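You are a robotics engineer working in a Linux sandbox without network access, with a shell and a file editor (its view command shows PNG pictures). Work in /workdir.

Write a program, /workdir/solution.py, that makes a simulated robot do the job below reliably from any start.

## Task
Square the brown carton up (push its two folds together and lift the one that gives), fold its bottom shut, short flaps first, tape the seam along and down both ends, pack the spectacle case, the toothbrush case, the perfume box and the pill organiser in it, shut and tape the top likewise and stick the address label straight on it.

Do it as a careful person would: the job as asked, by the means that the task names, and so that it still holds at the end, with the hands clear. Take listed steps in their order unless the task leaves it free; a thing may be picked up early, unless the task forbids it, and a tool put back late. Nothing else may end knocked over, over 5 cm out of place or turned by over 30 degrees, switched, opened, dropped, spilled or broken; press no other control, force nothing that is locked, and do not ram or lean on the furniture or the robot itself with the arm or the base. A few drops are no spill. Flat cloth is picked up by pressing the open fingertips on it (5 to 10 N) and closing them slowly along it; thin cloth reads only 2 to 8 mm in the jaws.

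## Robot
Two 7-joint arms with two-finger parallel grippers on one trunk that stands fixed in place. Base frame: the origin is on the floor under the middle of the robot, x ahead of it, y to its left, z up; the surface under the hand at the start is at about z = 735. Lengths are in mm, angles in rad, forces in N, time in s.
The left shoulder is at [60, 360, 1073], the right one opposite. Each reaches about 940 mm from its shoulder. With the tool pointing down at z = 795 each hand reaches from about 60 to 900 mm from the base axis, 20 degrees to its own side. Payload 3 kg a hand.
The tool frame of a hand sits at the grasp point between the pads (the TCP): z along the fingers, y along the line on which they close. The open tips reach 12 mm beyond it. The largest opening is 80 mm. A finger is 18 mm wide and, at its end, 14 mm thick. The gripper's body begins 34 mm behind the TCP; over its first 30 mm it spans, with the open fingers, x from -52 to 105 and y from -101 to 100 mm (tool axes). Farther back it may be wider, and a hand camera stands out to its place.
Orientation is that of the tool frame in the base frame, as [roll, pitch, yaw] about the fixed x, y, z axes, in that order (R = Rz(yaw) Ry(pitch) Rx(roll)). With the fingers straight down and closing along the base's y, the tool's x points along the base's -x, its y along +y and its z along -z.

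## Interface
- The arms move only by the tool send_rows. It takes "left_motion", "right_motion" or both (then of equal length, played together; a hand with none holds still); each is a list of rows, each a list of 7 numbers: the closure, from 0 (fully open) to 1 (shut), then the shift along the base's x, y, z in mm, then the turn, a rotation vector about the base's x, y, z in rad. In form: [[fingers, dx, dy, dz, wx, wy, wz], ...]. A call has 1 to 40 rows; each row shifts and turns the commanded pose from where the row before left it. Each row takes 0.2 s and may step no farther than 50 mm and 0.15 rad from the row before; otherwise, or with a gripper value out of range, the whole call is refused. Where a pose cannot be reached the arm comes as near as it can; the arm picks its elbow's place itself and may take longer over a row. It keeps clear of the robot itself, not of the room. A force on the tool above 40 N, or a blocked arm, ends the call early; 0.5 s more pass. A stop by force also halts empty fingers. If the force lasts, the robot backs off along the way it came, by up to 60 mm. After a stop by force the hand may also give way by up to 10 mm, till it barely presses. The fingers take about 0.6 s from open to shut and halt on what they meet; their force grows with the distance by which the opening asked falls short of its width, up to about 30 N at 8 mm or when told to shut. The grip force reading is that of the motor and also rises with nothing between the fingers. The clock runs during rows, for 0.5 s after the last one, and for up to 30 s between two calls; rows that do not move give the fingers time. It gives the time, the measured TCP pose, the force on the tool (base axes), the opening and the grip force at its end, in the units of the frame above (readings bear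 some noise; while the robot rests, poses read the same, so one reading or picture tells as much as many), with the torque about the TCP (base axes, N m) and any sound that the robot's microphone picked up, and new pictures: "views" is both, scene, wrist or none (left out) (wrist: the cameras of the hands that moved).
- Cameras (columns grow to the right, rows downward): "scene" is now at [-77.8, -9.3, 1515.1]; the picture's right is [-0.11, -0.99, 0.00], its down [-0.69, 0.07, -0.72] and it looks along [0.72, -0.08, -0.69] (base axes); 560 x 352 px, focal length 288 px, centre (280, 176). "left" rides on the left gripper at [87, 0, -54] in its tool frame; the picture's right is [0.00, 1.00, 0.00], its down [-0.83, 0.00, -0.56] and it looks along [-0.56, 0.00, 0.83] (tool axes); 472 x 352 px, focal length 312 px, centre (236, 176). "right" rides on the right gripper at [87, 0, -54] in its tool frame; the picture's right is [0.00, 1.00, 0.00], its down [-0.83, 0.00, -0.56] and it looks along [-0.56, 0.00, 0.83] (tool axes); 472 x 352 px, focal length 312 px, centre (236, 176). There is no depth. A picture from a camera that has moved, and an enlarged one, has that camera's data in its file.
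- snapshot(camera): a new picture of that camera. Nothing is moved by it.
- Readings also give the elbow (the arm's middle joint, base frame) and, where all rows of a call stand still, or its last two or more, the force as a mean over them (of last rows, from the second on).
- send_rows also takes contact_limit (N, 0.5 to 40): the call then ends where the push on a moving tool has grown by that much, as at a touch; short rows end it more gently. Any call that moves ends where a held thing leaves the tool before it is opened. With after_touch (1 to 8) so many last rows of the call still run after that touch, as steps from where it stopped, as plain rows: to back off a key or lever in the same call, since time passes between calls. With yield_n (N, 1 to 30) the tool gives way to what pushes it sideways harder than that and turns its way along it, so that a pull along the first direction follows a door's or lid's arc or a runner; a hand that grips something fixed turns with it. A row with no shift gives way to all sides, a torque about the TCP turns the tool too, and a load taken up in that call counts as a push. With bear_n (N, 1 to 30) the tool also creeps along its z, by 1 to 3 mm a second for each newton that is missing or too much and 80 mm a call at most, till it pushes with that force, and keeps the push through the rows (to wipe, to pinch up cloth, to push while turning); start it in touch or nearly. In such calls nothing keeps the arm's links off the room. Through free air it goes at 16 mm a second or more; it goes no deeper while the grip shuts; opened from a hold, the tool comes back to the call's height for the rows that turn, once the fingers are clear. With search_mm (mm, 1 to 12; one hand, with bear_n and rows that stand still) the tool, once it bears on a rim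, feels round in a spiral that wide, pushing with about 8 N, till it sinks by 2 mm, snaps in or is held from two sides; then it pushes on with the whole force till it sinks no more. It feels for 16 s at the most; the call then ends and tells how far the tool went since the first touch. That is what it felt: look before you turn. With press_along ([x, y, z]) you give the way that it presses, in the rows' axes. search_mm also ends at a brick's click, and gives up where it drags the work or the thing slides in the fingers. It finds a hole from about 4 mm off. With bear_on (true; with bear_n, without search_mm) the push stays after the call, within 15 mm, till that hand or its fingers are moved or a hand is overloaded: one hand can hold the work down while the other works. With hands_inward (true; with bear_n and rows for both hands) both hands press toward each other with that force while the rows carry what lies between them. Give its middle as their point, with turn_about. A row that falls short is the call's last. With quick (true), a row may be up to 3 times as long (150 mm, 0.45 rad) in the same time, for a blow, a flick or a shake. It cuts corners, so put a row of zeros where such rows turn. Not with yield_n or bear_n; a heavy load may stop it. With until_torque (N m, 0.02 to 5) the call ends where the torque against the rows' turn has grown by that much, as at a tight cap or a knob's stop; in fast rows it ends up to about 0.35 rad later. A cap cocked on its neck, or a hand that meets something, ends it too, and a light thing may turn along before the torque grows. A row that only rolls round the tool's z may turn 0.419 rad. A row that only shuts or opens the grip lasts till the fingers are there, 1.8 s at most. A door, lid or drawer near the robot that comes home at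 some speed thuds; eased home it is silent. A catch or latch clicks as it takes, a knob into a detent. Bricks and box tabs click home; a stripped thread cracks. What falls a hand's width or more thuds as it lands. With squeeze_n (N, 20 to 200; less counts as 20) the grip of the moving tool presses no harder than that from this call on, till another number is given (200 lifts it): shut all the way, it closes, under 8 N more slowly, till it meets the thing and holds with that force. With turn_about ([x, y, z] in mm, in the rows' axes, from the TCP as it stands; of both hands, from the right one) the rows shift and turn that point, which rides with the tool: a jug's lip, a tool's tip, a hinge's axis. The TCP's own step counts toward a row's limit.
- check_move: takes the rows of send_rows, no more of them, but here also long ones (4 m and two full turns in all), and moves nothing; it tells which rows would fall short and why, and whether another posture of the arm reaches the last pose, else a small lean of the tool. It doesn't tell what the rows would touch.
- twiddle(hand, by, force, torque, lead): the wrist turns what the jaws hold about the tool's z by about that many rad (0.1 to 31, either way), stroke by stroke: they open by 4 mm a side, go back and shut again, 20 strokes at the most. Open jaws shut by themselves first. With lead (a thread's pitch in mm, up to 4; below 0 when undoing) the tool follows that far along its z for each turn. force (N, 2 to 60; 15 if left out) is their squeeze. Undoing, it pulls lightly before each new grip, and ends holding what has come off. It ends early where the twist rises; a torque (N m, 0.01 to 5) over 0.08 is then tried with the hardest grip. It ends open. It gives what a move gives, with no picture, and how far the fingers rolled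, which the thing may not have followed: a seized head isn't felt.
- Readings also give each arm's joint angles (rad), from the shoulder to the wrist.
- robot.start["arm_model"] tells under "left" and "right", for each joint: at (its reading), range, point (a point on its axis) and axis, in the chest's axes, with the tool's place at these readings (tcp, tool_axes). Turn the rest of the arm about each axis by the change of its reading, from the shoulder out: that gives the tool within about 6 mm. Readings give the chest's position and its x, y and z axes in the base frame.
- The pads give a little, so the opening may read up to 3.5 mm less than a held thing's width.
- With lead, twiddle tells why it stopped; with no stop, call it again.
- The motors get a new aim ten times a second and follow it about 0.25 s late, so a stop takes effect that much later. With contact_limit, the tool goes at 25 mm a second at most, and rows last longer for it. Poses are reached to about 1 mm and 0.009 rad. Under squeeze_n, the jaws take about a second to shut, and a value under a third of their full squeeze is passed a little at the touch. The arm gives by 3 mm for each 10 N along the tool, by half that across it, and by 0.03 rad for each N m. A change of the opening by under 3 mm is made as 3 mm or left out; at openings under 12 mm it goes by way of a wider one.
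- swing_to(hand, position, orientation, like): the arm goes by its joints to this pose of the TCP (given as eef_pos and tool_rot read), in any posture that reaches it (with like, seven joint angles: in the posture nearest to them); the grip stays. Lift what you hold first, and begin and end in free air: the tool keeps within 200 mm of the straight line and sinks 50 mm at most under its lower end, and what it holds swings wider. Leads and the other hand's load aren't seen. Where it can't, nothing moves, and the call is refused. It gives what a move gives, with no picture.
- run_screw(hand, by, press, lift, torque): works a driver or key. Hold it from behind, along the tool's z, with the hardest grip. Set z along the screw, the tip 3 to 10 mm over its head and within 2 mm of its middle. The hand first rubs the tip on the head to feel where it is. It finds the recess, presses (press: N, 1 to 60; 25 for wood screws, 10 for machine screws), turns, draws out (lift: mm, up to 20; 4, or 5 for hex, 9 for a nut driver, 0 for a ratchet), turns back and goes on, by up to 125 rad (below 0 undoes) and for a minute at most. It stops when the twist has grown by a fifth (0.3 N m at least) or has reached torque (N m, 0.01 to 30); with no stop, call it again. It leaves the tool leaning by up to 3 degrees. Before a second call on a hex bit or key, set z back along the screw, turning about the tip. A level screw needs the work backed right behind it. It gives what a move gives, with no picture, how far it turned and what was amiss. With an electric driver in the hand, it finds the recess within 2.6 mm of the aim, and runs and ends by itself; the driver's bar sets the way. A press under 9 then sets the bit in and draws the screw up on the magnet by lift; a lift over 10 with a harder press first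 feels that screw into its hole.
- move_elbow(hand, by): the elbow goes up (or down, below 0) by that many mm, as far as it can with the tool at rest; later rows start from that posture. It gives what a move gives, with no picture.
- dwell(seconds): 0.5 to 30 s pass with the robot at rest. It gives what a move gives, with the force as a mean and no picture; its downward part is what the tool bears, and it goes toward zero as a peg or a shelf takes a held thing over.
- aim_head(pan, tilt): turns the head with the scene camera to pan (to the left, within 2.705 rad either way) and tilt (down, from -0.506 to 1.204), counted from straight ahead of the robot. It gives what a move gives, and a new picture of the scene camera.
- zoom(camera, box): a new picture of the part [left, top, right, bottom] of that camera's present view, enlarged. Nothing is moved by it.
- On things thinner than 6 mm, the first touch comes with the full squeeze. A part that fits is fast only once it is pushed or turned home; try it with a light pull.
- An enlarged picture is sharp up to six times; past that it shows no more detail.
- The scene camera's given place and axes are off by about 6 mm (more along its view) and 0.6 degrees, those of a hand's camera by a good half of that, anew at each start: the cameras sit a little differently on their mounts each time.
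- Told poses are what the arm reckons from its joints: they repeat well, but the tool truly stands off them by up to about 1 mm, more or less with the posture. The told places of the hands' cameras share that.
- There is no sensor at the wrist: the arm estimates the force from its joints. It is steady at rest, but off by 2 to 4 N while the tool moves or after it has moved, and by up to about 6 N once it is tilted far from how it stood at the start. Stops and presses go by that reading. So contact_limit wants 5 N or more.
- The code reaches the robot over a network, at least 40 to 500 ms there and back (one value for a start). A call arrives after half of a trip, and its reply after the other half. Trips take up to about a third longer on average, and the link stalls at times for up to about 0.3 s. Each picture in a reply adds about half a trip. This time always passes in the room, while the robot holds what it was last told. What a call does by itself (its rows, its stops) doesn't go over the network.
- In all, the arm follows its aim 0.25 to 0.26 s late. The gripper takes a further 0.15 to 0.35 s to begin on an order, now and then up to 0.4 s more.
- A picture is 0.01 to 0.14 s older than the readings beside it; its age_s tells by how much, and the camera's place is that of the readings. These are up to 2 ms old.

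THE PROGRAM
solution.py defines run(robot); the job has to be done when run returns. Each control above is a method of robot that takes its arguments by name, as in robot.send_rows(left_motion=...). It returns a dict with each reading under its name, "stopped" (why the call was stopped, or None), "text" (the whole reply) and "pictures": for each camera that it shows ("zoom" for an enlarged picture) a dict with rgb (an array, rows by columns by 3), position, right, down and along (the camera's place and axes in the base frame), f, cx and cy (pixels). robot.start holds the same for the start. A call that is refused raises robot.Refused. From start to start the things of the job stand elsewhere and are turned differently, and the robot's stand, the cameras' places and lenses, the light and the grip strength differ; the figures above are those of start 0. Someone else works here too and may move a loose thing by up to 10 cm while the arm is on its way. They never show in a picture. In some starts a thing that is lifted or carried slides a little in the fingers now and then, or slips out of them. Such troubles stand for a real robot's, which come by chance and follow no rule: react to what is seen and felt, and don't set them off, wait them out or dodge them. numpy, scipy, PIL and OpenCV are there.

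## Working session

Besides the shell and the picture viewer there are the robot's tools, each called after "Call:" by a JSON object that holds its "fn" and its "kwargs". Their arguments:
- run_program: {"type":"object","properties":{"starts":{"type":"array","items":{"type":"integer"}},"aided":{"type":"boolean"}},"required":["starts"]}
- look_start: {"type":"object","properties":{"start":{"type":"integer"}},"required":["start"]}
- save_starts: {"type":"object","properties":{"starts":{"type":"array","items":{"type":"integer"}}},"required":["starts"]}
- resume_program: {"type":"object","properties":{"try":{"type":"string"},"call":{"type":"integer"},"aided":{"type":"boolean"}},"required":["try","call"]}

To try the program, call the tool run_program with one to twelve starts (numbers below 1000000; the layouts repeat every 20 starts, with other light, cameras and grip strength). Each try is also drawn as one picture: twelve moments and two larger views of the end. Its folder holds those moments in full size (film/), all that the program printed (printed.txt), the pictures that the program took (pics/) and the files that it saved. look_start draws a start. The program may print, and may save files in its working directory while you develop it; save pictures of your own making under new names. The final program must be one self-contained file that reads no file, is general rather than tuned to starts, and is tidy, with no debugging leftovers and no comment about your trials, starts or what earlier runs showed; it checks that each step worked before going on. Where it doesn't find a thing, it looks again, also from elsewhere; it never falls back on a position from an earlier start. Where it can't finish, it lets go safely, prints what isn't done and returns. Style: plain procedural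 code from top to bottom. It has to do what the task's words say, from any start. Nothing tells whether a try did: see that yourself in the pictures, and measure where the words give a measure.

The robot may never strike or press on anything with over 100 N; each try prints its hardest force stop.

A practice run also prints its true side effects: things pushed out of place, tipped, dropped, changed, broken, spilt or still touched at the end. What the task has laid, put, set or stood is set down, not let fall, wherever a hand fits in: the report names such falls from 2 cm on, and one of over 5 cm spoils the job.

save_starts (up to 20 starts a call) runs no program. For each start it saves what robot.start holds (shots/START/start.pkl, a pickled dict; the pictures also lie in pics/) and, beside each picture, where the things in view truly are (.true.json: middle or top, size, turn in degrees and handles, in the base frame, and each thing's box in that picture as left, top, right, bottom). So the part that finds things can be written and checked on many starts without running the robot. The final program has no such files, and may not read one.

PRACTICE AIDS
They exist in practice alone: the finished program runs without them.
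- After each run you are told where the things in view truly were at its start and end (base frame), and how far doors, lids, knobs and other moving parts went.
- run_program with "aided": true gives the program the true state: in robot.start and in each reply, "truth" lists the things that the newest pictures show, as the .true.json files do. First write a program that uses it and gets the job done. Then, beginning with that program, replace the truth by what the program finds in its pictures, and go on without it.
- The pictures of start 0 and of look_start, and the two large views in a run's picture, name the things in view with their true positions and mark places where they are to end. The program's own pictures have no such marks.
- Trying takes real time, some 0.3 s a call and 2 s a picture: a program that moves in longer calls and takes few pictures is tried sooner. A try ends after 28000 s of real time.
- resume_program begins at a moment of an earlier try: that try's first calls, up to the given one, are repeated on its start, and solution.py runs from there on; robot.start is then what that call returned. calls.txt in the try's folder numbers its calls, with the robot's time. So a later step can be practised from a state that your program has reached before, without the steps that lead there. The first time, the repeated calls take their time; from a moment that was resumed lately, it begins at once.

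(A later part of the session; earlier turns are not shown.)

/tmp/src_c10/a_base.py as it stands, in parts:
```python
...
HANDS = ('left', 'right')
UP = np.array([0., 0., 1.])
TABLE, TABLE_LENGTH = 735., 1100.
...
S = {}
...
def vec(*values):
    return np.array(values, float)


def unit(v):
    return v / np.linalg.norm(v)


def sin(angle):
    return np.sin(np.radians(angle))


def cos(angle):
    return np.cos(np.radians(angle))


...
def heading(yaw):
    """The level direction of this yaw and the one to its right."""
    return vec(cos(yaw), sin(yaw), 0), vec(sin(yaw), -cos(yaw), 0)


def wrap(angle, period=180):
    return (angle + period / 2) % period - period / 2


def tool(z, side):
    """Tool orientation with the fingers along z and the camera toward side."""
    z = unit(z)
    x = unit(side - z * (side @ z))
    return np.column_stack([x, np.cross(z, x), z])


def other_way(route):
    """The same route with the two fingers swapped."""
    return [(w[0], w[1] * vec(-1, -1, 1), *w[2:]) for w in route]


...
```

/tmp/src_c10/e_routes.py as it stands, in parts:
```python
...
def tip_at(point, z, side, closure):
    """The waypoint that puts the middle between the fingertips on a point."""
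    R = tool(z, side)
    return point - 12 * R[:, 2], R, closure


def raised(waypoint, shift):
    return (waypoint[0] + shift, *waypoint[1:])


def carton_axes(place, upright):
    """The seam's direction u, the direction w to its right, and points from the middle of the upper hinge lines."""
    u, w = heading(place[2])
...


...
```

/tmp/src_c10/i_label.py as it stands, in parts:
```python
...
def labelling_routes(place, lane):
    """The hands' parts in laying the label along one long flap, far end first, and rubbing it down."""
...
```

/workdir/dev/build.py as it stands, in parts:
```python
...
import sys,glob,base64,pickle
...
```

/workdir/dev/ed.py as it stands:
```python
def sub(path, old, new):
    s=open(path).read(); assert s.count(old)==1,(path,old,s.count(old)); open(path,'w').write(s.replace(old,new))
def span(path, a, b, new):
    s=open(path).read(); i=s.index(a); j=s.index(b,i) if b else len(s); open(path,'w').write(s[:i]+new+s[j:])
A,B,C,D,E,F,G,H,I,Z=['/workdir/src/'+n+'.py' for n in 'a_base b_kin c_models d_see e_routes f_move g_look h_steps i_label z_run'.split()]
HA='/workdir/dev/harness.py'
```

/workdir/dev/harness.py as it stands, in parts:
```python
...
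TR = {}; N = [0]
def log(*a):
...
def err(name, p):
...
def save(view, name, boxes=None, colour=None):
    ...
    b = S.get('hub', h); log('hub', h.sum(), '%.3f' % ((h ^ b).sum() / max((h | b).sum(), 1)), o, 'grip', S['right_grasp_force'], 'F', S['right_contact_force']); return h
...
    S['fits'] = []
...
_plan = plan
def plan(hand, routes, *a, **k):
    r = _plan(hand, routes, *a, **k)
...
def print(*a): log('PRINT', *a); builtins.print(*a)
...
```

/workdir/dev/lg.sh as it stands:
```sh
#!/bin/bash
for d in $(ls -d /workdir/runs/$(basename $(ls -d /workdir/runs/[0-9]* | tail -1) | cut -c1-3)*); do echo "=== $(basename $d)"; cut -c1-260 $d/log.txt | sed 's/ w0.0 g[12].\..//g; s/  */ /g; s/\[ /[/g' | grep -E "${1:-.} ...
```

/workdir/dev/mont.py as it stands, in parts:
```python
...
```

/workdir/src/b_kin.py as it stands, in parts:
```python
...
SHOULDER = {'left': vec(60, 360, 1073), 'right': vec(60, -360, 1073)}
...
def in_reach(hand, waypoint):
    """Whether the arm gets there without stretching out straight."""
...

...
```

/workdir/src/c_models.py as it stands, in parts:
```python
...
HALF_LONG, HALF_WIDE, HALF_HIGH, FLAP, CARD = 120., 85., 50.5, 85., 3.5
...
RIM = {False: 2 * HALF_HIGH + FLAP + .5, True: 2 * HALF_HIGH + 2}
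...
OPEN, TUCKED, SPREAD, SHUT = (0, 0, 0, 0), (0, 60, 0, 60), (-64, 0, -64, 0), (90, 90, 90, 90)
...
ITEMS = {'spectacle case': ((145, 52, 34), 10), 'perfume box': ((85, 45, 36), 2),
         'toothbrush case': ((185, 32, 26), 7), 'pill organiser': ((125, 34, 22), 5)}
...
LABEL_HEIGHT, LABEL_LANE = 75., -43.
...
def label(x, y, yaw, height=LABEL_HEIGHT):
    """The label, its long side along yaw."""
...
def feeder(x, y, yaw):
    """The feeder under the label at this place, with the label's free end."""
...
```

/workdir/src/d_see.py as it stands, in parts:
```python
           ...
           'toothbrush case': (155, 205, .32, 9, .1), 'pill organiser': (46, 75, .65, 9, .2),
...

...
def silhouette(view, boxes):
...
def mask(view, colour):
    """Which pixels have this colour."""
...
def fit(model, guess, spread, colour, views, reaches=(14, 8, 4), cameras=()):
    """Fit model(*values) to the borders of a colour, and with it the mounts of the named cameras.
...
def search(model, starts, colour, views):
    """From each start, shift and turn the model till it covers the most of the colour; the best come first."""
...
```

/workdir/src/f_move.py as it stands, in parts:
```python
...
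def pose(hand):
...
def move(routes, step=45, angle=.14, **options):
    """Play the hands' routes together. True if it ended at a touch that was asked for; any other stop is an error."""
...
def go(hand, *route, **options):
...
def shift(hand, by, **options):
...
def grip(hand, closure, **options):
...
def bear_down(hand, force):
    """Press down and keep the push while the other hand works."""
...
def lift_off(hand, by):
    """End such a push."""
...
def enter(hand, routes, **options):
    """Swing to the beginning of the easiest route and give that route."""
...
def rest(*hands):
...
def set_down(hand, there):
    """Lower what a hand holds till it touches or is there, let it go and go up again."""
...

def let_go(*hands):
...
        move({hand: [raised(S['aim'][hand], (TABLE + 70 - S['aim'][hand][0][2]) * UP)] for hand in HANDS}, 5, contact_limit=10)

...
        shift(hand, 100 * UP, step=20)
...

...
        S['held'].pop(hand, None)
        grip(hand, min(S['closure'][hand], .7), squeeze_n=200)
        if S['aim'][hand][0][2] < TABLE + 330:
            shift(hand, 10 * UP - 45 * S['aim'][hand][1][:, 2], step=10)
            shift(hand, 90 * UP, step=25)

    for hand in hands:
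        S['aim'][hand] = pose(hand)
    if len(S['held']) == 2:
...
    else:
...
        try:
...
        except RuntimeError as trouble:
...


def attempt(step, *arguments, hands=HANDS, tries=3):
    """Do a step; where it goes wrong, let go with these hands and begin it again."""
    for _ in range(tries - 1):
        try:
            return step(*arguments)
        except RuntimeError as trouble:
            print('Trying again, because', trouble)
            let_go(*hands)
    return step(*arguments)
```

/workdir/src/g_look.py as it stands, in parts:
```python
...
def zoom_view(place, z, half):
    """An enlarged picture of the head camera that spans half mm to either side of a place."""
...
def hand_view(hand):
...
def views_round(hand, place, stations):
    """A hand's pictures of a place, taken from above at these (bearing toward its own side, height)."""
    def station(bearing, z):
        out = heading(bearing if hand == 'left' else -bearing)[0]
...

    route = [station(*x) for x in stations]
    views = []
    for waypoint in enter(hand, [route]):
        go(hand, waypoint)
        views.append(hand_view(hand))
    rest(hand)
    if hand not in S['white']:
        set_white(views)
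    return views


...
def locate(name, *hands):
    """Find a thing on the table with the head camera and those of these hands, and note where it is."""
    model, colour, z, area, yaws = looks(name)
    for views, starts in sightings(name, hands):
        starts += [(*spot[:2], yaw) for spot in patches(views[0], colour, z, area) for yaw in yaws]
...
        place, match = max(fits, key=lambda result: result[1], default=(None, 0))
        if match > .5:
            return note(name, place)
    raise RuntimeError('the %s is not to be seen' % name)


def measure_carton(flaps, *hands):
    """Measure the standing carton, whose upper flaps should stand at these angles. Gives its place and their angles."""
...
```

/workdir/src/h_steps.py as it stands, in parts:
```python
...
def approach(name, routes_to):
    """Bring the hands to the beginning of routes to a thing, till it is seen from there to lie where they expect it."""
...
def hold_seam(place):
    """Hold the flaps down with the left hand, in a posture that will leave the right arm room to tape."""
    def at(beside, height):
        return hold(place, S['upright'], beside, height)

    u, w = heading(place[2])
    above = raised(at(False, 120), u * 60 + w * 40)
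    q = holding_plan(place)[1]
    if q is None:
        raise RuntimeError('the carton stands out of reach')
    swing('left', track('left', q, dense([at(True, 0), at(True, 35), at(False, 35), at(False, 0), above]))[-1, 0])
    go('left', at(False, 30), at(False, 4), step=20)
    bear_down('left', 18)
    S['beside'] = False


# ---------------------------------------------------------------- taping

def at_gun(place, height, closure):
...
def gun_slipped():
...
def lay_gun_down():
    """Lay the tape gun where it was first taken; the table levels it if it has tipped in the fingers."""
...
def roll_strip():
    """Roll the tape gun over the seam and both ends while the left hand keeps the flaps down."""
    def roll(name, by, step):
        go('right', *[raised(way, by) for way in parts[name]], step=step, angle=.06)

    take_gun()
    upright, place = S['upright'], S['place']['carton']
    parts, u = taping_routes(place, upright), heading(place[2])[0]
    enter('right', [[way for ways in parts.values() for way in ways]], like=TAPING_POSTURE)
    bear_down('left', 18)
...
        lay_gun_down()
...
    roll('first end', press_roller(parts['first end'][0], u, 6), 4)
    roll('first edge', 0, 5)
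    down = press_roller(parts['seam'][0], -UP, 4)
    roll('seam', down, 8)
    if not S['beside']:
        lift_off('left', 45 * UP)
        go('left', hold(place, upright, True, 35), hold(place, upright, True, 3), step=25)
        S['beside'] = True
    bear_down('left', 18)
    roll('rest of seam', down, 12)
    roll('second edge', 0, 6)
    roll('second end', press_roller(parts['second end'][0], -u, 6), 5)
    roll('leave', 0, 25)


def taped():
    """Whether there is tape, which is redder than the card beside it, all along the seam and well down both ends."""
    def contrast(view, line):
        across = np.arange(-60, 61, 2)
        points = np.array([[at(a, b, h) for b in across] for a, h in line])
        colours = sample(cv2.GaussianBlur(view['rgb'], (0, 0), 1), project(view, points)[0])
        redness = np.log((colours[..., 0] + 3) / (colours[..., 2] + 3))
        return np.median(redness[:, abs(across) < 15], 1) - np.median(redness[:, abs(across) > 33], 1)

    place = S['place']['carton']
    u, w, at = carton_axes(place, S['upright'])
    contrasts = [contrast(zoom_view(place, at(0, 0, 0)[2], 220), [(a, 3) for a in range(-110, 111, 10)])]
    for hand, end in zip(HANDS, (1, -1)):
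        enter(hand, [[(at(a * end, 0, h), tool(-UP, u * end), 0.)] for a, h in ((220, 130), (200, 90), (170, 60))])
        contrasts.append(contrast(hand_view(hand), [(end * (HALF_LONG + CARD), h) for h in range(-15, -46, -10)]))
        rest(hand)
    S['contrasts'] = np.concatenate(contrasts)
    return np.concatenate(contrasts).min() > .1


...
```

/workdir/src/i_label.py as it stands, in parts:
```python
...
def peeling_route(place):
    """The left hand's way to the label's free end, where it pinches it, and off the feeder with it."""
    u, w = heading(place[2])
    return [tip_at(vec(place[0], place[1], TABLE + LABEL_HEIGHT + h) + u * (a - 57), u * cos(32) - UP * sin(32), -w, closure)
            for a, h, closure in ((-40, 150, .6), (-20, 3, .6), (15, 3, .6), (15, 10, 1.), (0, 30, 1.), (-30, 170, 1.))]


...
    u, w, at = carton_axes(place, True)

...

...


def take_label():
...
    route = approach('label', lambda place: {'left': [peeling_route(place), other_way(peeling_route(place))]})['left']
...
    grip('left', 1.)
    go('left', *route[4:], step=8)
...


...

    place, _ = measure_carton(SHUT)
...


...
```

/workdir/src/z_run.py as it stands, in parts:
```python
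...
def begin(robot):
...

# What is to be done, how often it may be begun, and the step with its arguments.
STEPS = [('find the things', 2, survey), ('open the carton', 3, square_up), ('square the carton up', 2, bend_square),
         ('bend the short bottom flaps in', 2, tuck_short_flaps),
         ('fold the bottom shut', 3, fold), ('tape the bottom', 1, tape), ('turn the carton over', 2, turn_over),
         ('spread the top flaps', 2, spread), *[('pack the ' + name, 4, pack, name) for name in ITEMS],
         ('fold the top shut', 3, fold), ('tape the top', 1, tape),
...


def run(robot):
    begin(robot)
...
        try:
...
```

View /workdir/m.png

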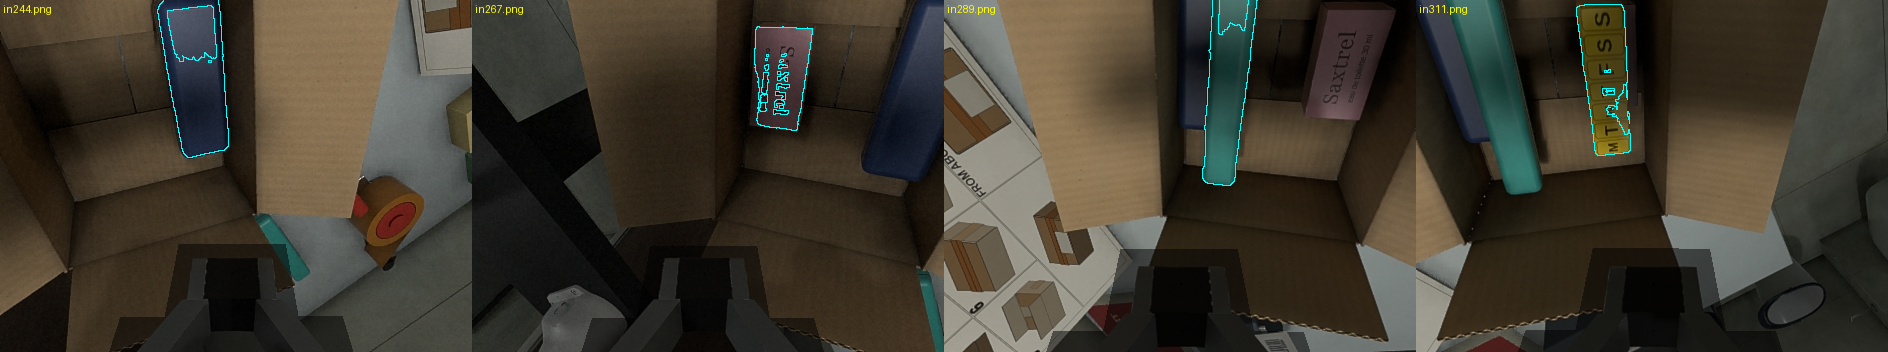

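```bash
cd /workdir; python3 - <<'E'
exec(open('/workdir/dev/ed.py').read())
span(G,'''    def station(bearing, z):''','''    route = [station''','''    def station(bearing, z):
        out = heading(bearing if hand == 'left' else -bearing)[0]
        wish = vec(place[0], place[1], z) + 200 * out, tool(-UP, out), 0.
        inward = unit((SHOULDER[hand] - wish[0]) * vec(1, 1, 0))
        return raised(wish, inward * next((by for by in range(0, 300, 15) if in_reach(hand, raised(wish, inward * (by - 20)))), 300))

''')
sub(D,"'label': (-180, 180, 0, .2, 1.35)}","'label': (-180, 180, 0, .2, 1.22), 'paper': (-180, 180, 0, .22, .65)}")
sub(G,'''        fits = [fit(model, guess, (50, 50, 30), colour, views) for guess in search(model, starts, colour, views)[:2]]
''','''        fits = [fit(model, guess, (50, 50, 30), shade, views) for guess in search(model, starts, colour, views)[:2]
                for shade in ((colour, 'paper') if name == 'label' else (colour,))]
''')
span(H,"    roll('come', 0, 20)","    roll('first end'",'''    bear_down('left', 18)
    if gun_slipped() or go('right', *parts['come'], step=5, contact_limit=14) or gun_slipped():
        go('right', parts['come'][0], step=20)
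        lay_gun_down()
        raise RuntimeError('the tape gun does not sit in the fingers as it should')
''')
span(I,"def labelling_routes(",None,'''def laying_routes(place):
    """The left hand's ways to lay the label along the near long flap, far end first, and to leave it; the right one's to pin it."""
    u, w, at = carton_axes(place, True)

    def pinch(a, h, closure):
        return tip_at(at(a, LABEL_LANE, h), -u * cos(42) - UP * sin(42), w, closure)

    lay = [pinch(a, h, 1.) for a, h in ((1, 150), (1, 92), (5, 76), (21, 58), (33, 38), (38, 20))]
    leave = [pinch(a, h, .85) for a, h in ((38, 24), (85, 26), (125, 120))]
    pin = [tip_at(at(a, LABEL_LANE, h), u * sin(25) - UP * cos(25), -u, 1.) for a, h in ((-67, 116), (-41, 26), (-41, 9))]
    return lay, leave, pin


def take_label():
    """Peel the label off the feeder. Gives the left hand's orientation."""
    route = approach('label', lambda place: {'left': [peeling_route(place), other_way(peeling_route(place))]})['left']
    for way, step in zip(route[1:4], (20, 5, 2)):
        go('left', way, step=step)
    grip('left', 1.)
    go('left', *route[4:], step=8)
    view = zoom_view(S['place']['label'], TABLE + LABEL_HEIGHT, 150)
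    seat = (silhouette(view, label(*S['place']['label'])) > 0) & ~view['hidden']
    if (mask(view, 'paper') & seat).sum() > .5 * seat.sum():
        raise RuntimeError('the label is still on the feeder')
    return route[0][1]


def measure_label():
    """The place of the label on the carton's top."""
    def model(x, y, yaw):
        return label(x, y, yaw, RIM[True] + CARD)

    place, _ = measure_carton(SHUT)
    middle = carton_axes(place, True)[2](0, LABEL_LANE, CARD)
    views = [zoom_view(middle, middle[2], 170)]
    found, match = fit(model, search(model, [(*middle[:2], place[2])], 'paper', views)[0], (30, 30, 20), 'paper', views)
    if match < .55:
        raise RuntimeError('the label is not on the carton')
    return found


def lay_label():
    """Lay the label on the carton; the right hand pins it while the left one draws its finger off the glue."""
    facing = take_label()
    lay, leave, pin = laying_routes(S['place']['carton'])
    if facing[2, 1] * lay[0][1][2, 1] < 0:
        lay, leave = other_way(lay), other_way(leave)
    enter('left', [lay + leave])
    enter('right', [pin])
    go('left', *lay[1:], step=6)
    go('right', pin[1], step=15)
    go('right', pin[2], step=3)
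    bear_down('right', 8)
    go('left', *leave[:2], step=4)
    go('left', leave[2], step=20)
    lift_off('right', 100 * UP)
    rest()
    measure_label()


def press_label():
    """Press the label down all over with the right hand's shut fingertips."""
    def finger(a, b, h):
        return tip_at(at(a, b, top + h), -UP, -u, 1.)

    u, _, at = carton_axes(measure_label(), True)
    top = CARD
    go('right', enter('right', [[finger(0, 0, 90), finger(0, 0, 12), finger(48, 0, 0), finger(-48, 0, 0)]])[1], step=25)
    go('right', finger(0, 0, 1), step=3)
    bear_down('right', 8)
    top += (pose('right')[0] - finger(0, 0, 0)[0])[2]
    lift_off('right', 12 * UP)
    for b, way in ((0, 1), (22, -1), (-22, 1)):
        for a in np.linspace(-48, 48, 7) * way:
            go('right', finger(a, b, 5), step=10)
            go('right', finger(a, b, -3), finger(a, b, -3), finger(a, b, 5), step=3)
    shift('right', 100 * UP)
    rest()
    if abs(wrap(measure_label()[2] - S['place']['carton'][2])) > 4:
        raise RuntimeError('the label does not lie straight')
''')
span(Z,"# What is to be done",None,'''# What is to be done, how often it may be begun, and the step with its arguments.
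STEPS = [('find the things', 2, survey), ('open the carton', 3, square_up), ('square the carton up', 2, bend_square),
         ('bend the short bottom flaps in', 2, tuck_short_flaps),
         ('fold the bottom shut', 3, fold), ('tape the bottom', 1, tape), ('turn the carton over', 2, turn_over),
         ('spread the top flaps', 2, spread), *[('pack the ' + name, 4, pack, name) for name in ITEMS],
         ('fold the top shut', 3, fold), ('tape the top', 1, tape),
         ('lay the label on', 3, lay_label), ('press the label down straight', 2, press_label)]


def run(robot):
    begin(robot)
    for done, (_, tries, *step) in enumerate(STEPS):
        try:
            attempt(*step, tries=tries)
        except Exception as trouble:
            print('Stopping, because', trouble)
            print('Not done:', '; '.join(step[0] for step in STEPS[done:]))
            return let_go(*HANDS)
    print('The carton is packed, taped and labelled.')
''')
span(F,"def let_go(","def attempt(",'''def let_go(*hands):
    """Set down what these hands still hold, open them and take them out of the way, as far as each of these can be done."""
    def lower_carton():
        move({hand: [raised(S['aim'][hand], (TABLE + 70 - S['aim'][hand][0][2]) * UP)] for hand in HANDS}, 5, contact_limit=10)

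    def put_back(hand):
        grasp = S['held'][hand]
        shift(hand, 100 * UP, step=20)
        set_down(hand, enter(hand, [[raised(grasp, 200 * UP), grasp]])[1])

    def withdraw(hand):
        S['held'].pop(hand, None)
        grip(hand, min(S['closure'][hand], .7), squeeze_n=200)
        if S['aim'][hand][0][2] < TABLE + 330:
            shift(hand, 10 * UP - 45 * S['aim'][hand][1][:, 2], step=10)
            shift(hand, 90 * UP, step=25)

    for hand in hands:
        S['aim'][hand] = pose(hand)
    if len(S['held']) == 2:
        parts = [(lower_carton,)]
    else:
        parts = [(put_back, hand) for hand in hands if hand in S['held'] and S[hand + '_width'] > 5]
    for part, *arguments in parts + [(part, hand) for part in (withdraw, rest) for hand in hands]:
        try:
            part(*arguments)
        except RuntimeError as trouble:
            print('While letting go,', trouble)


''')
sub(HA,"_plan = plan\n",'''_ml = measure_label
def measure_label():
    S['fits'] = []
    try: return _ml()
    finally: t = TR.get('address label', {}); log('label on', S['fit'][0], err('label', S['fit'][0]), S['fits'], t.get('tilt'), t.get('foot_top_z'))
_plan = plan
''')
E
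python3 dev/build.py - - 0 16
```

```text
(no output)
```

Call:
{"fn": "run_program", "kwargs": {"starts": [13,15,6,12], "aided": true}}

```text
start 13: the program ran to its end; ended at 936 s after 510 calls; force stops 0; side effects: none; picture: runs/089_start13/film.png
truly, at the start (base frame, mm): brown carton middle [737.0, -147.0, 737.0], turned -90.0 degrees; spectacle case middle [622.0, 113.0, 752.0], turned -88.0 degrees; brown carton inside top [692.0, -147.0, 823.0], turned -90.0 degrees; toothbrush case middle [694.0, -624.0, 748.0], turned -83.0 degrees; perfume box middle [723.0, 136.0, 753.0], turned 121.0 degrees; pill organiser middle [632.0, -601.0, 746.0], turned 93.0 degrees; address label middle [837.0, 113.0, 810.0], turned -90.0 degrees; brown carton back bottom flap middle [643.0, -317.0, 747.0], turned to 0.0 degrees (shut 90.0, open 0.0); brown carton right bottom flap middle [647.0, -352.0, 740.0], turned to -0.0 degrees (shut 90.0, open 0.0); brown carton left bottom flap middle [647.0, -112.0, 744.0], turned to 0.0 degrees (shut 90.0, open 0.0); brown carton back wall middle [737.0, -317.0, 747.0], turned to 178.0 degrees (shut 90.0, open 0.0); brown carton front bottom flap middle [643.0, -147.0, 737.0], turned to 0.0 degrees (shut 90.0, open 0.0); brown carton left wall middle [737.0, -112.0, 744.0], turned to 2.0 degrees (shut 90.0, open 0.0); label feeder middle [863.0, 113.0, 772.0], turned -90.0 degrees; brown carton back top flap middle [831.0, -317.0, 747.0], turned to 0.0 degrees (shut 90.0, open 0.0)
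truly, at the end (base frame, mm): brown carton middle [749.0, -46.0, 787.0], turned -56.0 degrees; address label middle [638.0, -117.0, 840.0], turned -145.0 degrees
truly, parts that move: brown carton back bottom flap turns from 90 (shut) to 0 (open) degrees: 0 at the start, -0.8 to 90.3 on the way, 90 at the end; brown carton right bottom flap turns from 90 (shut) to 0 (open) degrees: -0 at the start, -0 to 93 on the way, 89.7 at the end; brown carton left bottom flap turns from 90 (shut) to 0 (open) degrees: 0 at the start, 0 to 97.1 on the way, 89.7 at the end; brown carton back wall turns from 90 (shut) to 0 (open) degrees: 178 at the start, 50.4 to 178 on the way, 90.1 at the end; brown carton front bottom flap turns from 90 (shut) to 0 (open) degrees: 0 at the start, -1.1 to 90.3 on the way, 90 at the end; brown carton left wall turns from 90 (shut) to 0 (open) degrees: 2 at the start, 2 to 129.6 on the way, 89.9 at the end; brown carton back top flap turns from 90 (shut) to 0 (open) degrees: 0 at the start, -69.8 to 90.3 on the way, 90.2 at the end; brown carton left top flap turns from 90 (shut) to 0 (open) degrees: 0 at the start, -0.4 to 94.4 on the way, 89.9 at the end

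start 15: the program ran to its end; ended at 419 s after 204 calls; force stops 0; side effects: none; picture: runs/089_start15/film.png
truly, at the start (base frame, mm): spectacle case middle [770.0, 271.0, 752.0], turned 172.0 degrees; brown carton inside top [699.0, -43.0, 823.0], turned -85.0 degrees; toothbrush case middle [809.0, -458.0, 748.0], turned -89.0 degrees; perfume box middle [840.0, 164.0, 753.0], turned 66.0 degrees; pill organiser middle [714.0, -547.0, 746.0], turned -65.0 degrees; address label middle [947.0, 223.0, 810.0], turned -72.0 degrees; brown carton back bottom flap middle [665.0, -216.0, 747.0], turned to 0.0 degrees (shut 90.0, open 0.0); brown carton back wall middle [759.0, -208.0, 747.0], turned to 178.0 degrees (shut 90.0, open 0.0); brown carton front bottom flap middle [650.0, -47.0, 737.0], turned to 0.0 degrees (shut 90.0, open 0.0); brown carton back top flap middle [852.0, -200.0, 747.0], turned to 0.0 degrees (shut 90.0, open 0.0); brown carton left bottom flap middle [651.0, -12.0, 744.0], turned to 0.0 degrees (shut 90.0, open 0.0)
truly, at the end (base frame, mm): brown carton middle [663.0, -68.0, 871.0], turned -51.0 degrees; spectacle case middle [770.0, 271.0, 752.0], turned 172.0 degrees; brown carton inside top [730.0, -13.0, 916.0], turned -51.0 degrees; toothbrush case middle [764.0, -459.0, 748.0], turned -90.0 degrees; perfume box middle [840.0, 164.0, 753.0], turned 66.0 degrees; pill organiser middle [714.0, -547.0, 746.0], turned -65.0 degrees; address label middle [947.0, 223.0, 810.0], turned -72.0 degrees
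truly, parts that move: brown carton back bottom flap turns from 90 (shut) to 0 (open) degrees: 0 at the start, -1.3 to 90.3 on the way, 90.3 at the end; brown carton back wall turns from 90 (shut) to 0 (open) degrees: 178 at the start, 50.4 to 178 on the way, 90.2 at the end; brown carton front bottom flap turns from 90 (shut) to 0 (open) degrees: 0 at the start, -1.5 to 90.3 on the way, 90.2 at the end; brown carton back top flap turns from 90 (shut) to 0 (open) degrees: 0 at the start, 0 to 1.8 on the way, 1.8 at the end; brown carton left bottom flap turns from 90 (shut) to 0 (open) degrees: 0 at the start, 0 to 95.5 on the way, 90 at the end; brown carton left wall turns from 90 (shut) to 0 (open) degrees: 2 at the start, 2 to 129.6 on the way, 89.8 at the end; brown carton left top flap turns from 90 (shut) to 0 (open) degrees: 0 at the start, 0 to 0 on the way, -0 at the end; brown carton front top flap turns from 90 (shut) to 0 (open) degrees: 0 at the start, -0.6 to 1.1 on the way, -0.2 at the end

start 6: the program ran to its end; ended at 1148 s after 527 calls; force stops 1, the hardest at 40 N; side effects: none; picture: runs/089_start6/film.png
truly, at the start (base frame, mm): spectacle case middle [710.0, 220.0, 752.0], turned -112.0 degrees; brown carton inside top [658.0, -24.0, 823.0], turned -76.0 degrees; toothbrush case middle [742.0, -467.0, 748.0], turned -99.0 degrees; perfume box middle [781.0, 355.0, 753.0], turned -163.0 degrees; pill organiser middle [658.0, -460.0, 746.0], turned 71.0 degrees; address label middle [888.0, 249.0, 810.0], turned -80.0 degrees; brown carton back bottom flap middle [652.0, -200.0, 747.0], turned to 0.0 degrees (shut 90.0, open 0.0); brown carton back wall middle [743.0, -178.0, 747.0], turned to 178.0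 degrees (shut 90.0, open 0.0); brown carton front bottom flap middle [611.0, -36.0, 737.0], turned to 0.0 degrees (shut 90.0, open 0.0); brown carton left bottom flap middle [606.0, -1.0, 744.0], turned to 0.0 degrees (shut 90.0, open 0.0); brown carton back top flap middle [834.0, -155.0, 747.0], turned to 0.0 degrees (shut 90.0, open 0.0); brown carton left wall middle [693.0, 21.0, 744.0], turned to 2.0 degrees (shut 90.0, open 0.0); brown carton front top flap middle [793.0, 10.0, 737.0], turned to 0.0 degrees (shut 90.0, open 0.0); brown carton left top flap middle [780.0, 43.0, 744.0], turned to 0.0 degrees (shut 90.0, open 0.0)
truly, at the end (base frame, mm): brown carton middle [761.0, -36.0, 787.0], turned -55.0 degrees; address label middle [655.0, -113.0, 840.0], turned -145.0 degrees
truly, parts that move: brown carton back bottom flap turns from 90 (shut) to 0 (open) degrees: 0 at the start, -1.8 to 90.3 on the way, 90 at the end; brown carton back wall turns from 90 (shut) to 0 (open) degrees: 178 at the start, 50.3 to 178 on the way, 90.2 at the end; brown carton front bottom flap turns from 90 (shut) to 0 (open) degrees: 0 at the start, -1.4 to 90.3 on the way, 90 at the end; brown carton left bottom flap turns from 90 (shut) to 0 (open) degrees: 0 at the start, 0 to 96.9 on the way, 89.7 at the end; brown carton back top flap turns from 90 (shut) to 0 (open) degrees: 0 at the start, -69.7 to 90.3 on the way, 90.2 at the end; brown carton left wall turns from 90 (shut) to 0 (open) degrees: 2 at the start, 2 to 129.7 on the way, 89.8 at the end; brown carton front top flap turns from 90 (shut) to 0 (open) degrees: 0 at the start, -67.2 to 90.3 on the way, 90.2 at the end; brown carton left top flap turns from 90 (shut) to 0 (open) degrees: 0 at the start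, 0 to 94.6 on the way, 89.9 at the end
Trying again, because a move was stopped: stopped in row 4 (left hand): the force on the tool passed its limit at 40 N (the readings are from after the stop); the commanded pose is now the measured one

start 12: the program ran to its end; ended at 1003 s after 515 calls; force stops 0; side effects: none; picture: runs/089_start12/film.png
truly, at the start (base frame, mm): brown carton middle [739.0, 56.0, 737.0], turned -95.0 degrees; spectacle case middle [617.0, 334.0, 752.0], turned 74.0 degrees; brown carton inside top [695.0, 61.0, 823.0], turned -95.0 degrees; toothbrush case middle [646.0, -363.0, 748.0], turned -89.0 degrees; perfume box middle [715.0, 367.0, 753.0], turned 70.0 degrees; pill organiser middle [583.0, -393.0, 746.0], turned -78.0 degrees; address label middle [808.0, 271.0, 810.0], turned -99.0 degrees; brown carton back bottom flap middle [629.0, -104.0, 747.0], turned to 0.0 degrees (shut 90.0, open 0.0); brown carton left bottom flap middle [653.0, 100.0, 744.0], turned to 0.0 degrees (shut 90.0, open 0.0); label feeder middle [834.0, 267.0, 772.0], turned -99.0 degrees; brown carton back wall middle [723.0, -113.0, 747.0], turned to 178.0 degrees (shut 90.0, open 0.0); brown carton front bottom flap middle [646.0, 65.0, 737.0], turned to 0.0 degrees (shut 90.0, open 0.0); brown carton left wall middle [742.0, 91.0, 744.0], turned to 2.0 degrees (shut 90.0, open 0.0); brown carton back top flap middle [816.0, -122.0, 747.0], turned to 0.0 degrees (shut 90.0, open 0.0); brown carton left top flap middle [832.0, 83.0, 744.0], turned to 0.0 degrees (shut 90.0, open 0.0)
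truly, at the end (base frame, mm): brown carton middle [737.0, -2.0, 787.0], turned -52.0 degrees; address label middle [631.0, -85.0, 840.0], turned -143.0 degrees
truly, parts that move: brown carton back bottom flap turns from 90 (shut) to 0 (open) degrees: 0 at the start, -1.1 to 90.3 on the way, 90 at the end; brown carton left bottom flap turns from 90 (shut) to 0 (open) degrees: 0 at the start, 0 to 96.1 on the way, 89.7 at the end; brown carton back wall turns from 90 (shut) to 0 (open) degrees: 178 at the start, 50.1 to 178 on the way, 90.1 at the end; brown carton front bottom flap turns from 90 (shut) to 0 (open) degrees: 0 at the start, -1.5 to 90.3 on the way, 90 at the end; brown carton left wall turns from 90 (shut) to 0 (open) degrees: 2 at the start, 2 to 129.9 on the way, 89.9 at the end; brown carton back top flap turns from 90 (shut) to 0 (open) degrees: 0 at the start, -68.6 to 90.3 on the way, 90.2 at the end; brown carton left top flap turns from 90 (shut) to 0 (open) degrees: 0 at the start, -0.1 to 94.2 on the way, 89.9 at the end; brown carton front top flap turns from 90 (shut) to 0 (open) degrees: 0 at the start, -66.7 to 90.3 on the way, 90.2 at the end
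```

```bash
cd /workdir; dev/lg.sh 'FAIL|PRINT|MISS|taped|heard|mark 1[6]|label' | grep -v -E "MISS (left|right) \[-?[0-2]\.[0-9]* -?[0-2]\.[0-9]* -?(9|10)\." | cut -c1-230
```

```text
=== 089_start12
[37] label [808.6 272.2 -9.4] err [0.6 1.2 -0.4] [1.0, 0.99]
[207] taped True 0.21
[354] MISS right [3.1 2.7 8.9] F [1.2, 0.1, 11.8] [0.501, 0.642, 0.054, 1.703, -0.044, 0.787, -1.627]
[436] taped True 0.35
[436] ## lay the label on
[440] label ('left',) [807.4 270.9 -9.4] err [-0.6 -0.1 -0.4] [1.0, 0.9]
[461] label on [629.6 -84.9 127.5] err [-1.4 0.1 0.5] [0.91, 1.0] 0 [840.0, 841.0]
[461] ## press the label down straight
[463] label on [629.5 -84.9 127.5] err [-1.5 0.1 0.5] [0.87, 1.0] 0 [840.0, 841.0]
[515] label on [629.6 -84.9 127.4] err [-1.4 0.1 0.4] [0.91, 1.0] 0 [840.0, 840.0]
[515] == mark 16 t=1001
=== 089_start13
[36] label [838.3 113. -0.2] err [1.3 -0. -0.2] [1.0, 1.0]
[198] taped True 0.46
[431] taped True 0.22
[431] ## lay the label on
[435] label ('left',) [838.2 112.7 -0.1] err [1.2 -0.3 -0.1] [1.0, 0.89, 1.0, 0.89]
[456] label on [636.4 -116.7 124.6] err [-1.6 0.3 -0.4] [0.91, 1.0] 0 [839.0, 841.0]
[456] ## press the label down straight
[458] label on [636.5 -116.7 124.6] err [-1.5 0.3 -0.4] [0.91, 1.0] 0 [839.0, 841.0]
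[510] label on [636.4 -116.6 124.5] err [-1.6 0.4 -0.5] [0.89, 1.0] 0 [840.0, 840.0]
[510] == mark 16 t=935
=== 089_start15
[36] label [948.4 221.1 17.4] err [1.4 -1.9 -0.6] [1.0, 1.0]
[114] MISS right [2.6 2.1 12.1] F [0.3, -1.3, 16.1] [0.518, 0.74, 0.014, 1.29, -0.009, 1.098, -1.663]
[204] FAILED RuntimeError('out of the reach of the right arm') [('attempt', 913), ('tape', 1503), ('taped', 1784), ('taped', 1485), ('enter', 853)]
=== 089_start6
[36] label [887.8 249.8 10.2] err [-0.2 0.8 0.2] [1.0, 1.0]
[155] MISS left [-1.7 -0.6 -11.5] F [1.6, 0.6, -3.5] [0.045, 0.599, 0.532, 1.648, 0.131, 0.792, -1.243]
[166] MISS left [-0.9 -0.9 -11.6] F [3.1, -1.3, -5.6] [-0.147, 0.969, 0.688, 1.066, 0.223, 1.365, -1.778]
[191] taped True 0.28
[434] taped True 0.56
[434] ## lay the label on
[438] label ('left',) [888.1 248.6 10. ] err [0.1 -0.4 0. ] [1.0, 0.89, 1.0, 0.89]
[441] PRINT Trying again, because a move was stopped: stopped in row 4 (left hand): the force on the tool passed its limit at 40 N (the readings are from after the stop); the commanded pose is now the measured one
[450] label ('left',) [887.9 247.9 10.3] err [-0.1 -1.1 0.3] [1.0, 0.9, 1.0, 0.9]
[473] label on [653.2 -113.9 125.6] err [-0.8 -0.9 0.6] [0.9, 1.0] 0 [839.0, 840.0]
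[473] ## press the label down straight
[475] label on [653.2 -113.9 125.6] err [-0.8 -0.9 0.6] [0.9, 1.0] 0 [839.0, 840.0]
[527] label on [653.5 -113.6 125.7] err [-1.5 -0.6 0.7] [0.9, 1.0] 0 [840.0, 840.0]
[527] == mark 16 t=1145
```

```bash
cd /workdir; python3 - <<'E'
exec(open('/workdir/dev/ed.py').read())
sub(H,"enter(hand, [[(at(a * end, 0, h), tool(-UP, u * end), 0.)] for a, h in ((220, 130), (200, 90), (170, 60))])",
"""enter(hand, [[(at(a * end, 0, h), tool(w * lean - UP, u * end), 0.)]
                     for a, h, lean in ((220, 130, 0), (200, 90, 0), (170, 60, 0), (190, 80, .45))])""")
sub(I,"((-40, 150, .6), (-20, 3, .6), (15, 3, .6), (15, 10, 1.), (0, 30, 1.), (-30, 170, 1.))","((-40, 150, .6), (-20, 3, .6), (15, 3, .6), (15, 12, .6), (0, 32, 1.), (-30, 170, 1.))")
E
cat > dev/g2.py <<'E'
_call2 = call
def call(name, **k):
    r = _call2(name, **k)
    if name == 'send_rows' and S.get('lv'):
        t = TR.get('address label', {}); log('lab', np.array(S['left_eef_pos']), 'F', S['left_contact_force'], S['left_width'], S['left_grasp_force'], t.get('centre'), t.get('yaw'), t.get('tilt'), t.get('foot_top_z'))
    return r
def grip(hand, c, **k):
    save(zoom_view(S['place']['label'], 810, 90), 'P0'); save(hand_view('left'), 'Q0'); go(hand, (*S['aim'][hand], c), **k)
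    save(zoom_view(S['place']['label'], 810, 90), 'P1'); save(hand_view('left'), 'Q1'); go(hand, S['aim'][hand])
def extra_step():
    S['lv'] = 1; take_label(); go('left', S['aim']['left'])
E
python3 dev/build.py - - 0 1 dev/g2.py
```

```text
(no output)
```

Call:
{"fn": "run_program", "kwargs": {"starts": [6,15], "aided": true}}

```text
start 6: the program ran to its end; ended at 58 s after 41 calls; force stops 1, the hardest at 64 N; side effects: none; picture: runs/090_start6/film.png
truly, at the start (base frame, mm): spectacle case middle [710.0, 220.0, 752.0], turned -112.0 degrees; brown carton inside top [658.0, -24.0, 823.0], turned -76.0 degrees; toothbrush case middle [742.0, -467.0, 748.0], turned -99.0 degrees; perfume box middle [781.0, 355.0, 753.0], turned -163.0 degrees; pill organiser middle [658.0, -460.0, 746.0], turned 71.0 degrees; address label middle [888.0, 249.0, 810.0], turned -80.0 degrees; brown carton back bottom flap middle [652.0, -200.0, 747.0], turned to 0.0 degrees (shut 90.0, open 0.0); brown carton back wall middle [743.0, -178.0, 747.0], turned to 178.0 degrees (shut 90.0, open 0.0); brown carton front bottom flap middle [611.0, -36.0, 737.0], turned to 0.0 degrees (shut 90.0, open 0.0); brown carton left bottom flap middle [606.0, -1.0, 744.0], turned to 0.0 degrees (shut 90.0, open 0.0); brown carton back top flap middle [834.0, -155.0, 747.0], turned to 0.0 degrees (shut 90.0, open 0.0); brown carton left wall middle [693.0, 21.0, 744.0], turned to 2.0 degrees (shut 90.0, open 0.0); brown carton front top flap middle [793.0, 10.0, 737.0], turned to 0.0 degrees (shut 90.0, open 0.0); brown carton left top flap middle [780.0, 43.0, 744.0], turned to 0.0 degrees (shut 90.0, open 0.0)
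truly, at the end (base frame, mm): spectacle case middle [711.0, 219.0, 752.0], turned -112.0 degrees; brown carton inside top [658.0, -24.0, 823.0], turned -76.0 degrees; toothbrush case middle [742.0, -467.0, 748.0], turned -99.0 degrees; perfume box middle [781.0, 355.0, 753.0], turned -163.0 degrees; pill organiser middle [658.0, -460.0, 746.0], turned 71.0 degrees; address label middle [888.0, 249.0, 810.0], turned -80.0 degrees; label feeder middle [914.0, 254.0, 772.0], turned -80.0 degrees; brown carton left top flap middle [780.0, 43.0, 744.0], turned to 0.0 degrees (shut 90.0, open 0.0); brown carton front top flap middle [793.0, 10.0, 737.0], turned to 0.0 degrees (shut 90.0, open 0.0); brown carton left wall middle [693.0, 21.0, 744.0], turned to 2.0 degrees (shut 90.0, open 0.0); brown carton left bottom flap middle [606.0, -1.0, 744.0], turned to 0.0 degrees (shut 90.0, open 0.0); lost property register middle [1122.0, 288.0, 746.0], turned -94.0 degrees; brown carton front bottom flap middle [611.0, -36.0, 737.0], turned to 0.0 degrees (shut 90.0, open 0.0); leaflet middle [1055.0, -69.0, 868.0], turned -107.0 degrees; brown carton back top flap middle [834.0, -155.0, 747.0], turned to 0.0 degrees (shut 90.0, open 0.0); brown carton back wall middle [743.0, -178.0, 747.0], turned to 178.0 degrees (shut 90.0, open 0.0)
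truly, parts that move: brown carton back bottom flap turns from 90 (shut) to 0 (open) degrees: 0 at the start, 0 to 0 on the way, 0 at the end; brown carton back wall turns from 90 (shut) to 0 (open) degrees: 178 at the start, 178 to 178 on the way, 178 at the end; brown carton front bottom flap turns from 90 (shut) to 0 (open) degrees: 0 at the start, 0 to 0 on the way, 0 at the end; brown carton left bottom flap turns from 90 (shut) to 0 (open) degrees: 0 at the start, 0 to 0 on the way, 0 at the end; brown carton back top flap turns from 90 (shut) to 0 (open) degrees: 0 at the start, 0 to 0 on the way, 0 at the end; brown carton left wall turns from 90 (shut) to 0 (open) degrees: 2 at the start, 2 to 2 on the way, 2 at the end; brown carton front top flap turns from 90 (shut) to 0 (open) degrees: 0 at the start, 0 to 0 on the way, 0 at the end; brown carton left top flap turns from 90 (shut) to 0 (open) degrees: 0 at the start, 0 to 0 on the way, 0 at the end

start 15: the program ran to its end; ended at 71 s after 52 calls; force stops 0; side effects: lp label is still touched; picture: runs/090_start15/film.png
truly, at the start (base frame, mm): spectacle case middle [770.0, 271.0, 752.0], turned 172.0 degrees; brown carton inside top [699.0, -43.0, 823.0], turned -85.0 degrees; toothbrush case middle [809.0, -458.0, 748.0], turned -89.0 degrees; perfume box middle [840.0, 164.0, 753.0], turned 66.0 degrees; pill organiser middle [714.0, -547.0, 746.0], turned -65.0 degrees; address label middle [947.0, 223.0, 810.0], turned -72.0 degrees; brown carton back bottom flap middle [665.0, -216.0, 747.0], turned to 0.0 degrees (shut 90.0, open 0.0); brown carton back wall middle [759.0, -208.0, 747.0], turned to 178.0 degrees (shut 90.0, open 0.0); brown carton front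 bottom flap middle [650.0, -47.0, 737.0], turned to 0.0 degrees (shut 90.0, open 0.0); brown carton back top flap middle [852.0, -200.0, 747.0], turned to 0.0 degrees (shut 90.0, open 0.0); brown carton left bottom flap middle [651.0, -12.0, 744.0], turned to 0.0 degrees (shut 90.0, open 0.0)
truly, at the end (base frame, mm): spectacle case middle [770.0, 271.0, 752.0], turned 172.0 degrees; brown carton inside top [699.0, -43.0, 823.0], turned -85.0 degrees; toothbrush case middle [809.0, -458.0, 748.0], turned -89.0 degrees; perfume box middle [856.0, 160.0, 753.0], turned 67.0 degrees; pill organiser middle [714.0, -547.0, 746.0], turned -65.0 degrees; address label middle [894.0, 206.0, 950.0], turned -72.0 degrees; label feeder middle [972.0, 231.0, 772.0], turned -72.0 degrees; brown carton left top flap middle [830.0, 4.0, 744.0], turned to 0.0 degrees (shut 90.0, open 0.0); brown carton left wall middle [741.0, -4.0, 744.0], turned to 2.0 degrees (shut 90.0, open 0.0); brown carton front top flap middle [837.0, -31.0, 737.0], turned to 0.0 degrees (shut 90.0, open 0.0); brown carton left bottom flap middle [651.0, -12.0, 744.0], turned to 0.0 degrees (shut 90.0, open 0.0); lost property register middle [1172.0, 238.0, 746.0], turned -94.0 degrees; brown carton front bottom flap middle [650.0, -47.0, 737.0], turned to 0.0 degrees (shut 90.0, open 0.0); leaflet middle [1096.0, -150.0, 868.0], turned -96.0 degrees
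truly, parts that move: brown carton back bottom flap turns from 90 (shut) to 0 (open) degrees: 0 at the start, 0 to 0 on the way, 0 at the end; brown carton back wall turns from 90 (shut) to 0 (open) degrees: 178 at the start, 178 to 178 on the way, 178 at the end; brown carton front bottom flap turns from 90 (shut) to 0 (open) degrees: 0 at the start, 0 to 0 on the way, 0 at the end; brown carton back top flap turns from 90 (shut) to 0 (open) degrees: 0 at the start, 0 to 0 on the way, 0 at the end; brown carton left bottom flap turns from 90 (shut) to 0 (open) degrees: 0 at the start, 0 to 0 on the way, 0 at the end; brown carton left wall turns from 90 (shut) to 0 (open) degrees: 2 at the start, 2 to 2 on the way, 2 at the end; brown carton left top flap turns from 90 (shut) to 0 (open) degrees: 0 at the start, 0 to 0 on the way, 0 at the end; brown carton front top flap turns from 90 (shut) to 0 (open) degrees: 0 at the start, 0 to 0 on the way, 0 at the end
```

```bash
cd /workdir; dev/lg.sh 'FAIL|PRINT|MISS|lab|stop'; python3 dev/mont.py 4 1 runs/090_start6/{P0,P1,Q0,Q1}.png
```

```text
=== 090_start15
[36] label [948.3 221.1 17.4] err [1.3 -1.9 -0.6] [1.0, 1.0]
[38] lab [845.4 188.9 966.2] F [-2.4, 3.3, 0.9] 32.4 0.1 [947.0, 223.0, 810.0] -72.0 0 [809.0, 811.0]
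[40] label ('left',) [946.8 222.4 17.5] err [-0.2 -0.6 -0.5] [1.0, 0.92, 1.0, 0.92]
[41] lab [865.1 194.4 819.1] F [-2.5, 2.1, 2.2] 32.4 0.0 [947.0, 223.0, 810.0] -72.0 0 [809.0, 811.0]
[42] lab [898.2 205.2 818.3] F [-3.0, 2.3, 0.9] 32.4 0.0 [947.0, 223.0, 810.0] -72.0 0 [809.0, 811.0]
[43] lab [898.3 205. 827.3] F [-2.6, 3.4, -0.1] 32.4 0.0 [947.0, 223.0, 812.0] -72.0 0 [810.0, 813.0]
[46] lab [899. 205.3 828.8] F [0.3, 2.9, 3.4] 0.3 32.1 [950.0, 224.0, 820.0] -72.0 0 [810.0, 830.0]
[49] lab [899. 205.2 828.7] F [0.6, 3.2, 3.6] 0.3 32.4 [950.0, 224.0, 820.0] -72.0 0 [810.0, 830.0]
[50] lab [855.5 191.7 985.7] F [-1.3, 3.3, 1.6] 0.3 32.6 [895.0, 206.0, 950.0] -72.0 44 [912.0, 987.0]
[52] lab [855.4 191.6 985.9] F [-2.3, 2.9, 0.6] 0.3 32.3 [894.0, 206.0, 950.0] -72.0 45 [912.0, 988.0]
=== 090_start6
[36] label [887.6 249.9 10.2] err [-0.4 0.9 0.2] [1.0, 1.0]
[38] lab [782.1 230.9 967. ] F [-2.9, 3.3, 0.1] 32.2 0.1 [888.0, 249.0, 810.0] -80.0 0 [809.0, 811.0]
[40] label ('left',) [888.4 248.6 10. ] err [0.4 -0.4 -0. ] [0.99, 0.89, 0.99, 0.89]
[41] send_rows stopped in row 8 (left hand): the force on the tool passed its limit at 64 N (the readings are from after the stop); the commanded pose is now the measured one
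[41] lab [801.3 233.9 830.9] F [-0.3, 5.3, -0.1] 32.2 0.0 [888.0, 249.0, 810.0] -80.0 0 [809.0, 811.0]
[41] FAILED RuntimeError('a move was stopped: stopped in row 8 (left hand): the force on the tool passed its limit at 64 N (the readings are from after the stop); the commanded pose is now the measured one') [('extra_step', 1825), ('take_label', 1617), ('go', 
[41] l p[801.3 233.9 830.9] F[-0.3 5.3 -0.1] w32.2 g0.0 r p[433.3 -360.3 1329.4] F[0.4 -1. 1.1] w80.0 g0.0 stopped in row 8 (left hand): the force on the tool passed its limit at 64 N (the readings are from after the stop); the commanded pose is now the Traceback (most recent call last):
  File "/workdir/dev/mont.py", line 14, in <module>
    mont(sys.argv[3:],'/workdir/m.png',int(sys.argv[1]),float(sys.argv[2]))
    ~~~~^^^^^^^^^^^^^^^^^^^^^^^^^^^^^^^^^^^^^^^^^^^^^^^^^^^^^^^^^^^^^^^^^^^
  File "/workdir/dev/mont.py", line 4, in mont
    ims=[Image.open(f).convert('RGB') for f in files]
         ~~~~~~~~~~^^^
    fp = builtins.open(filename, "rb")
FileNotFoundError: [Errno 2] No such file or directory: 'runs/090_start6/P0.png'
```

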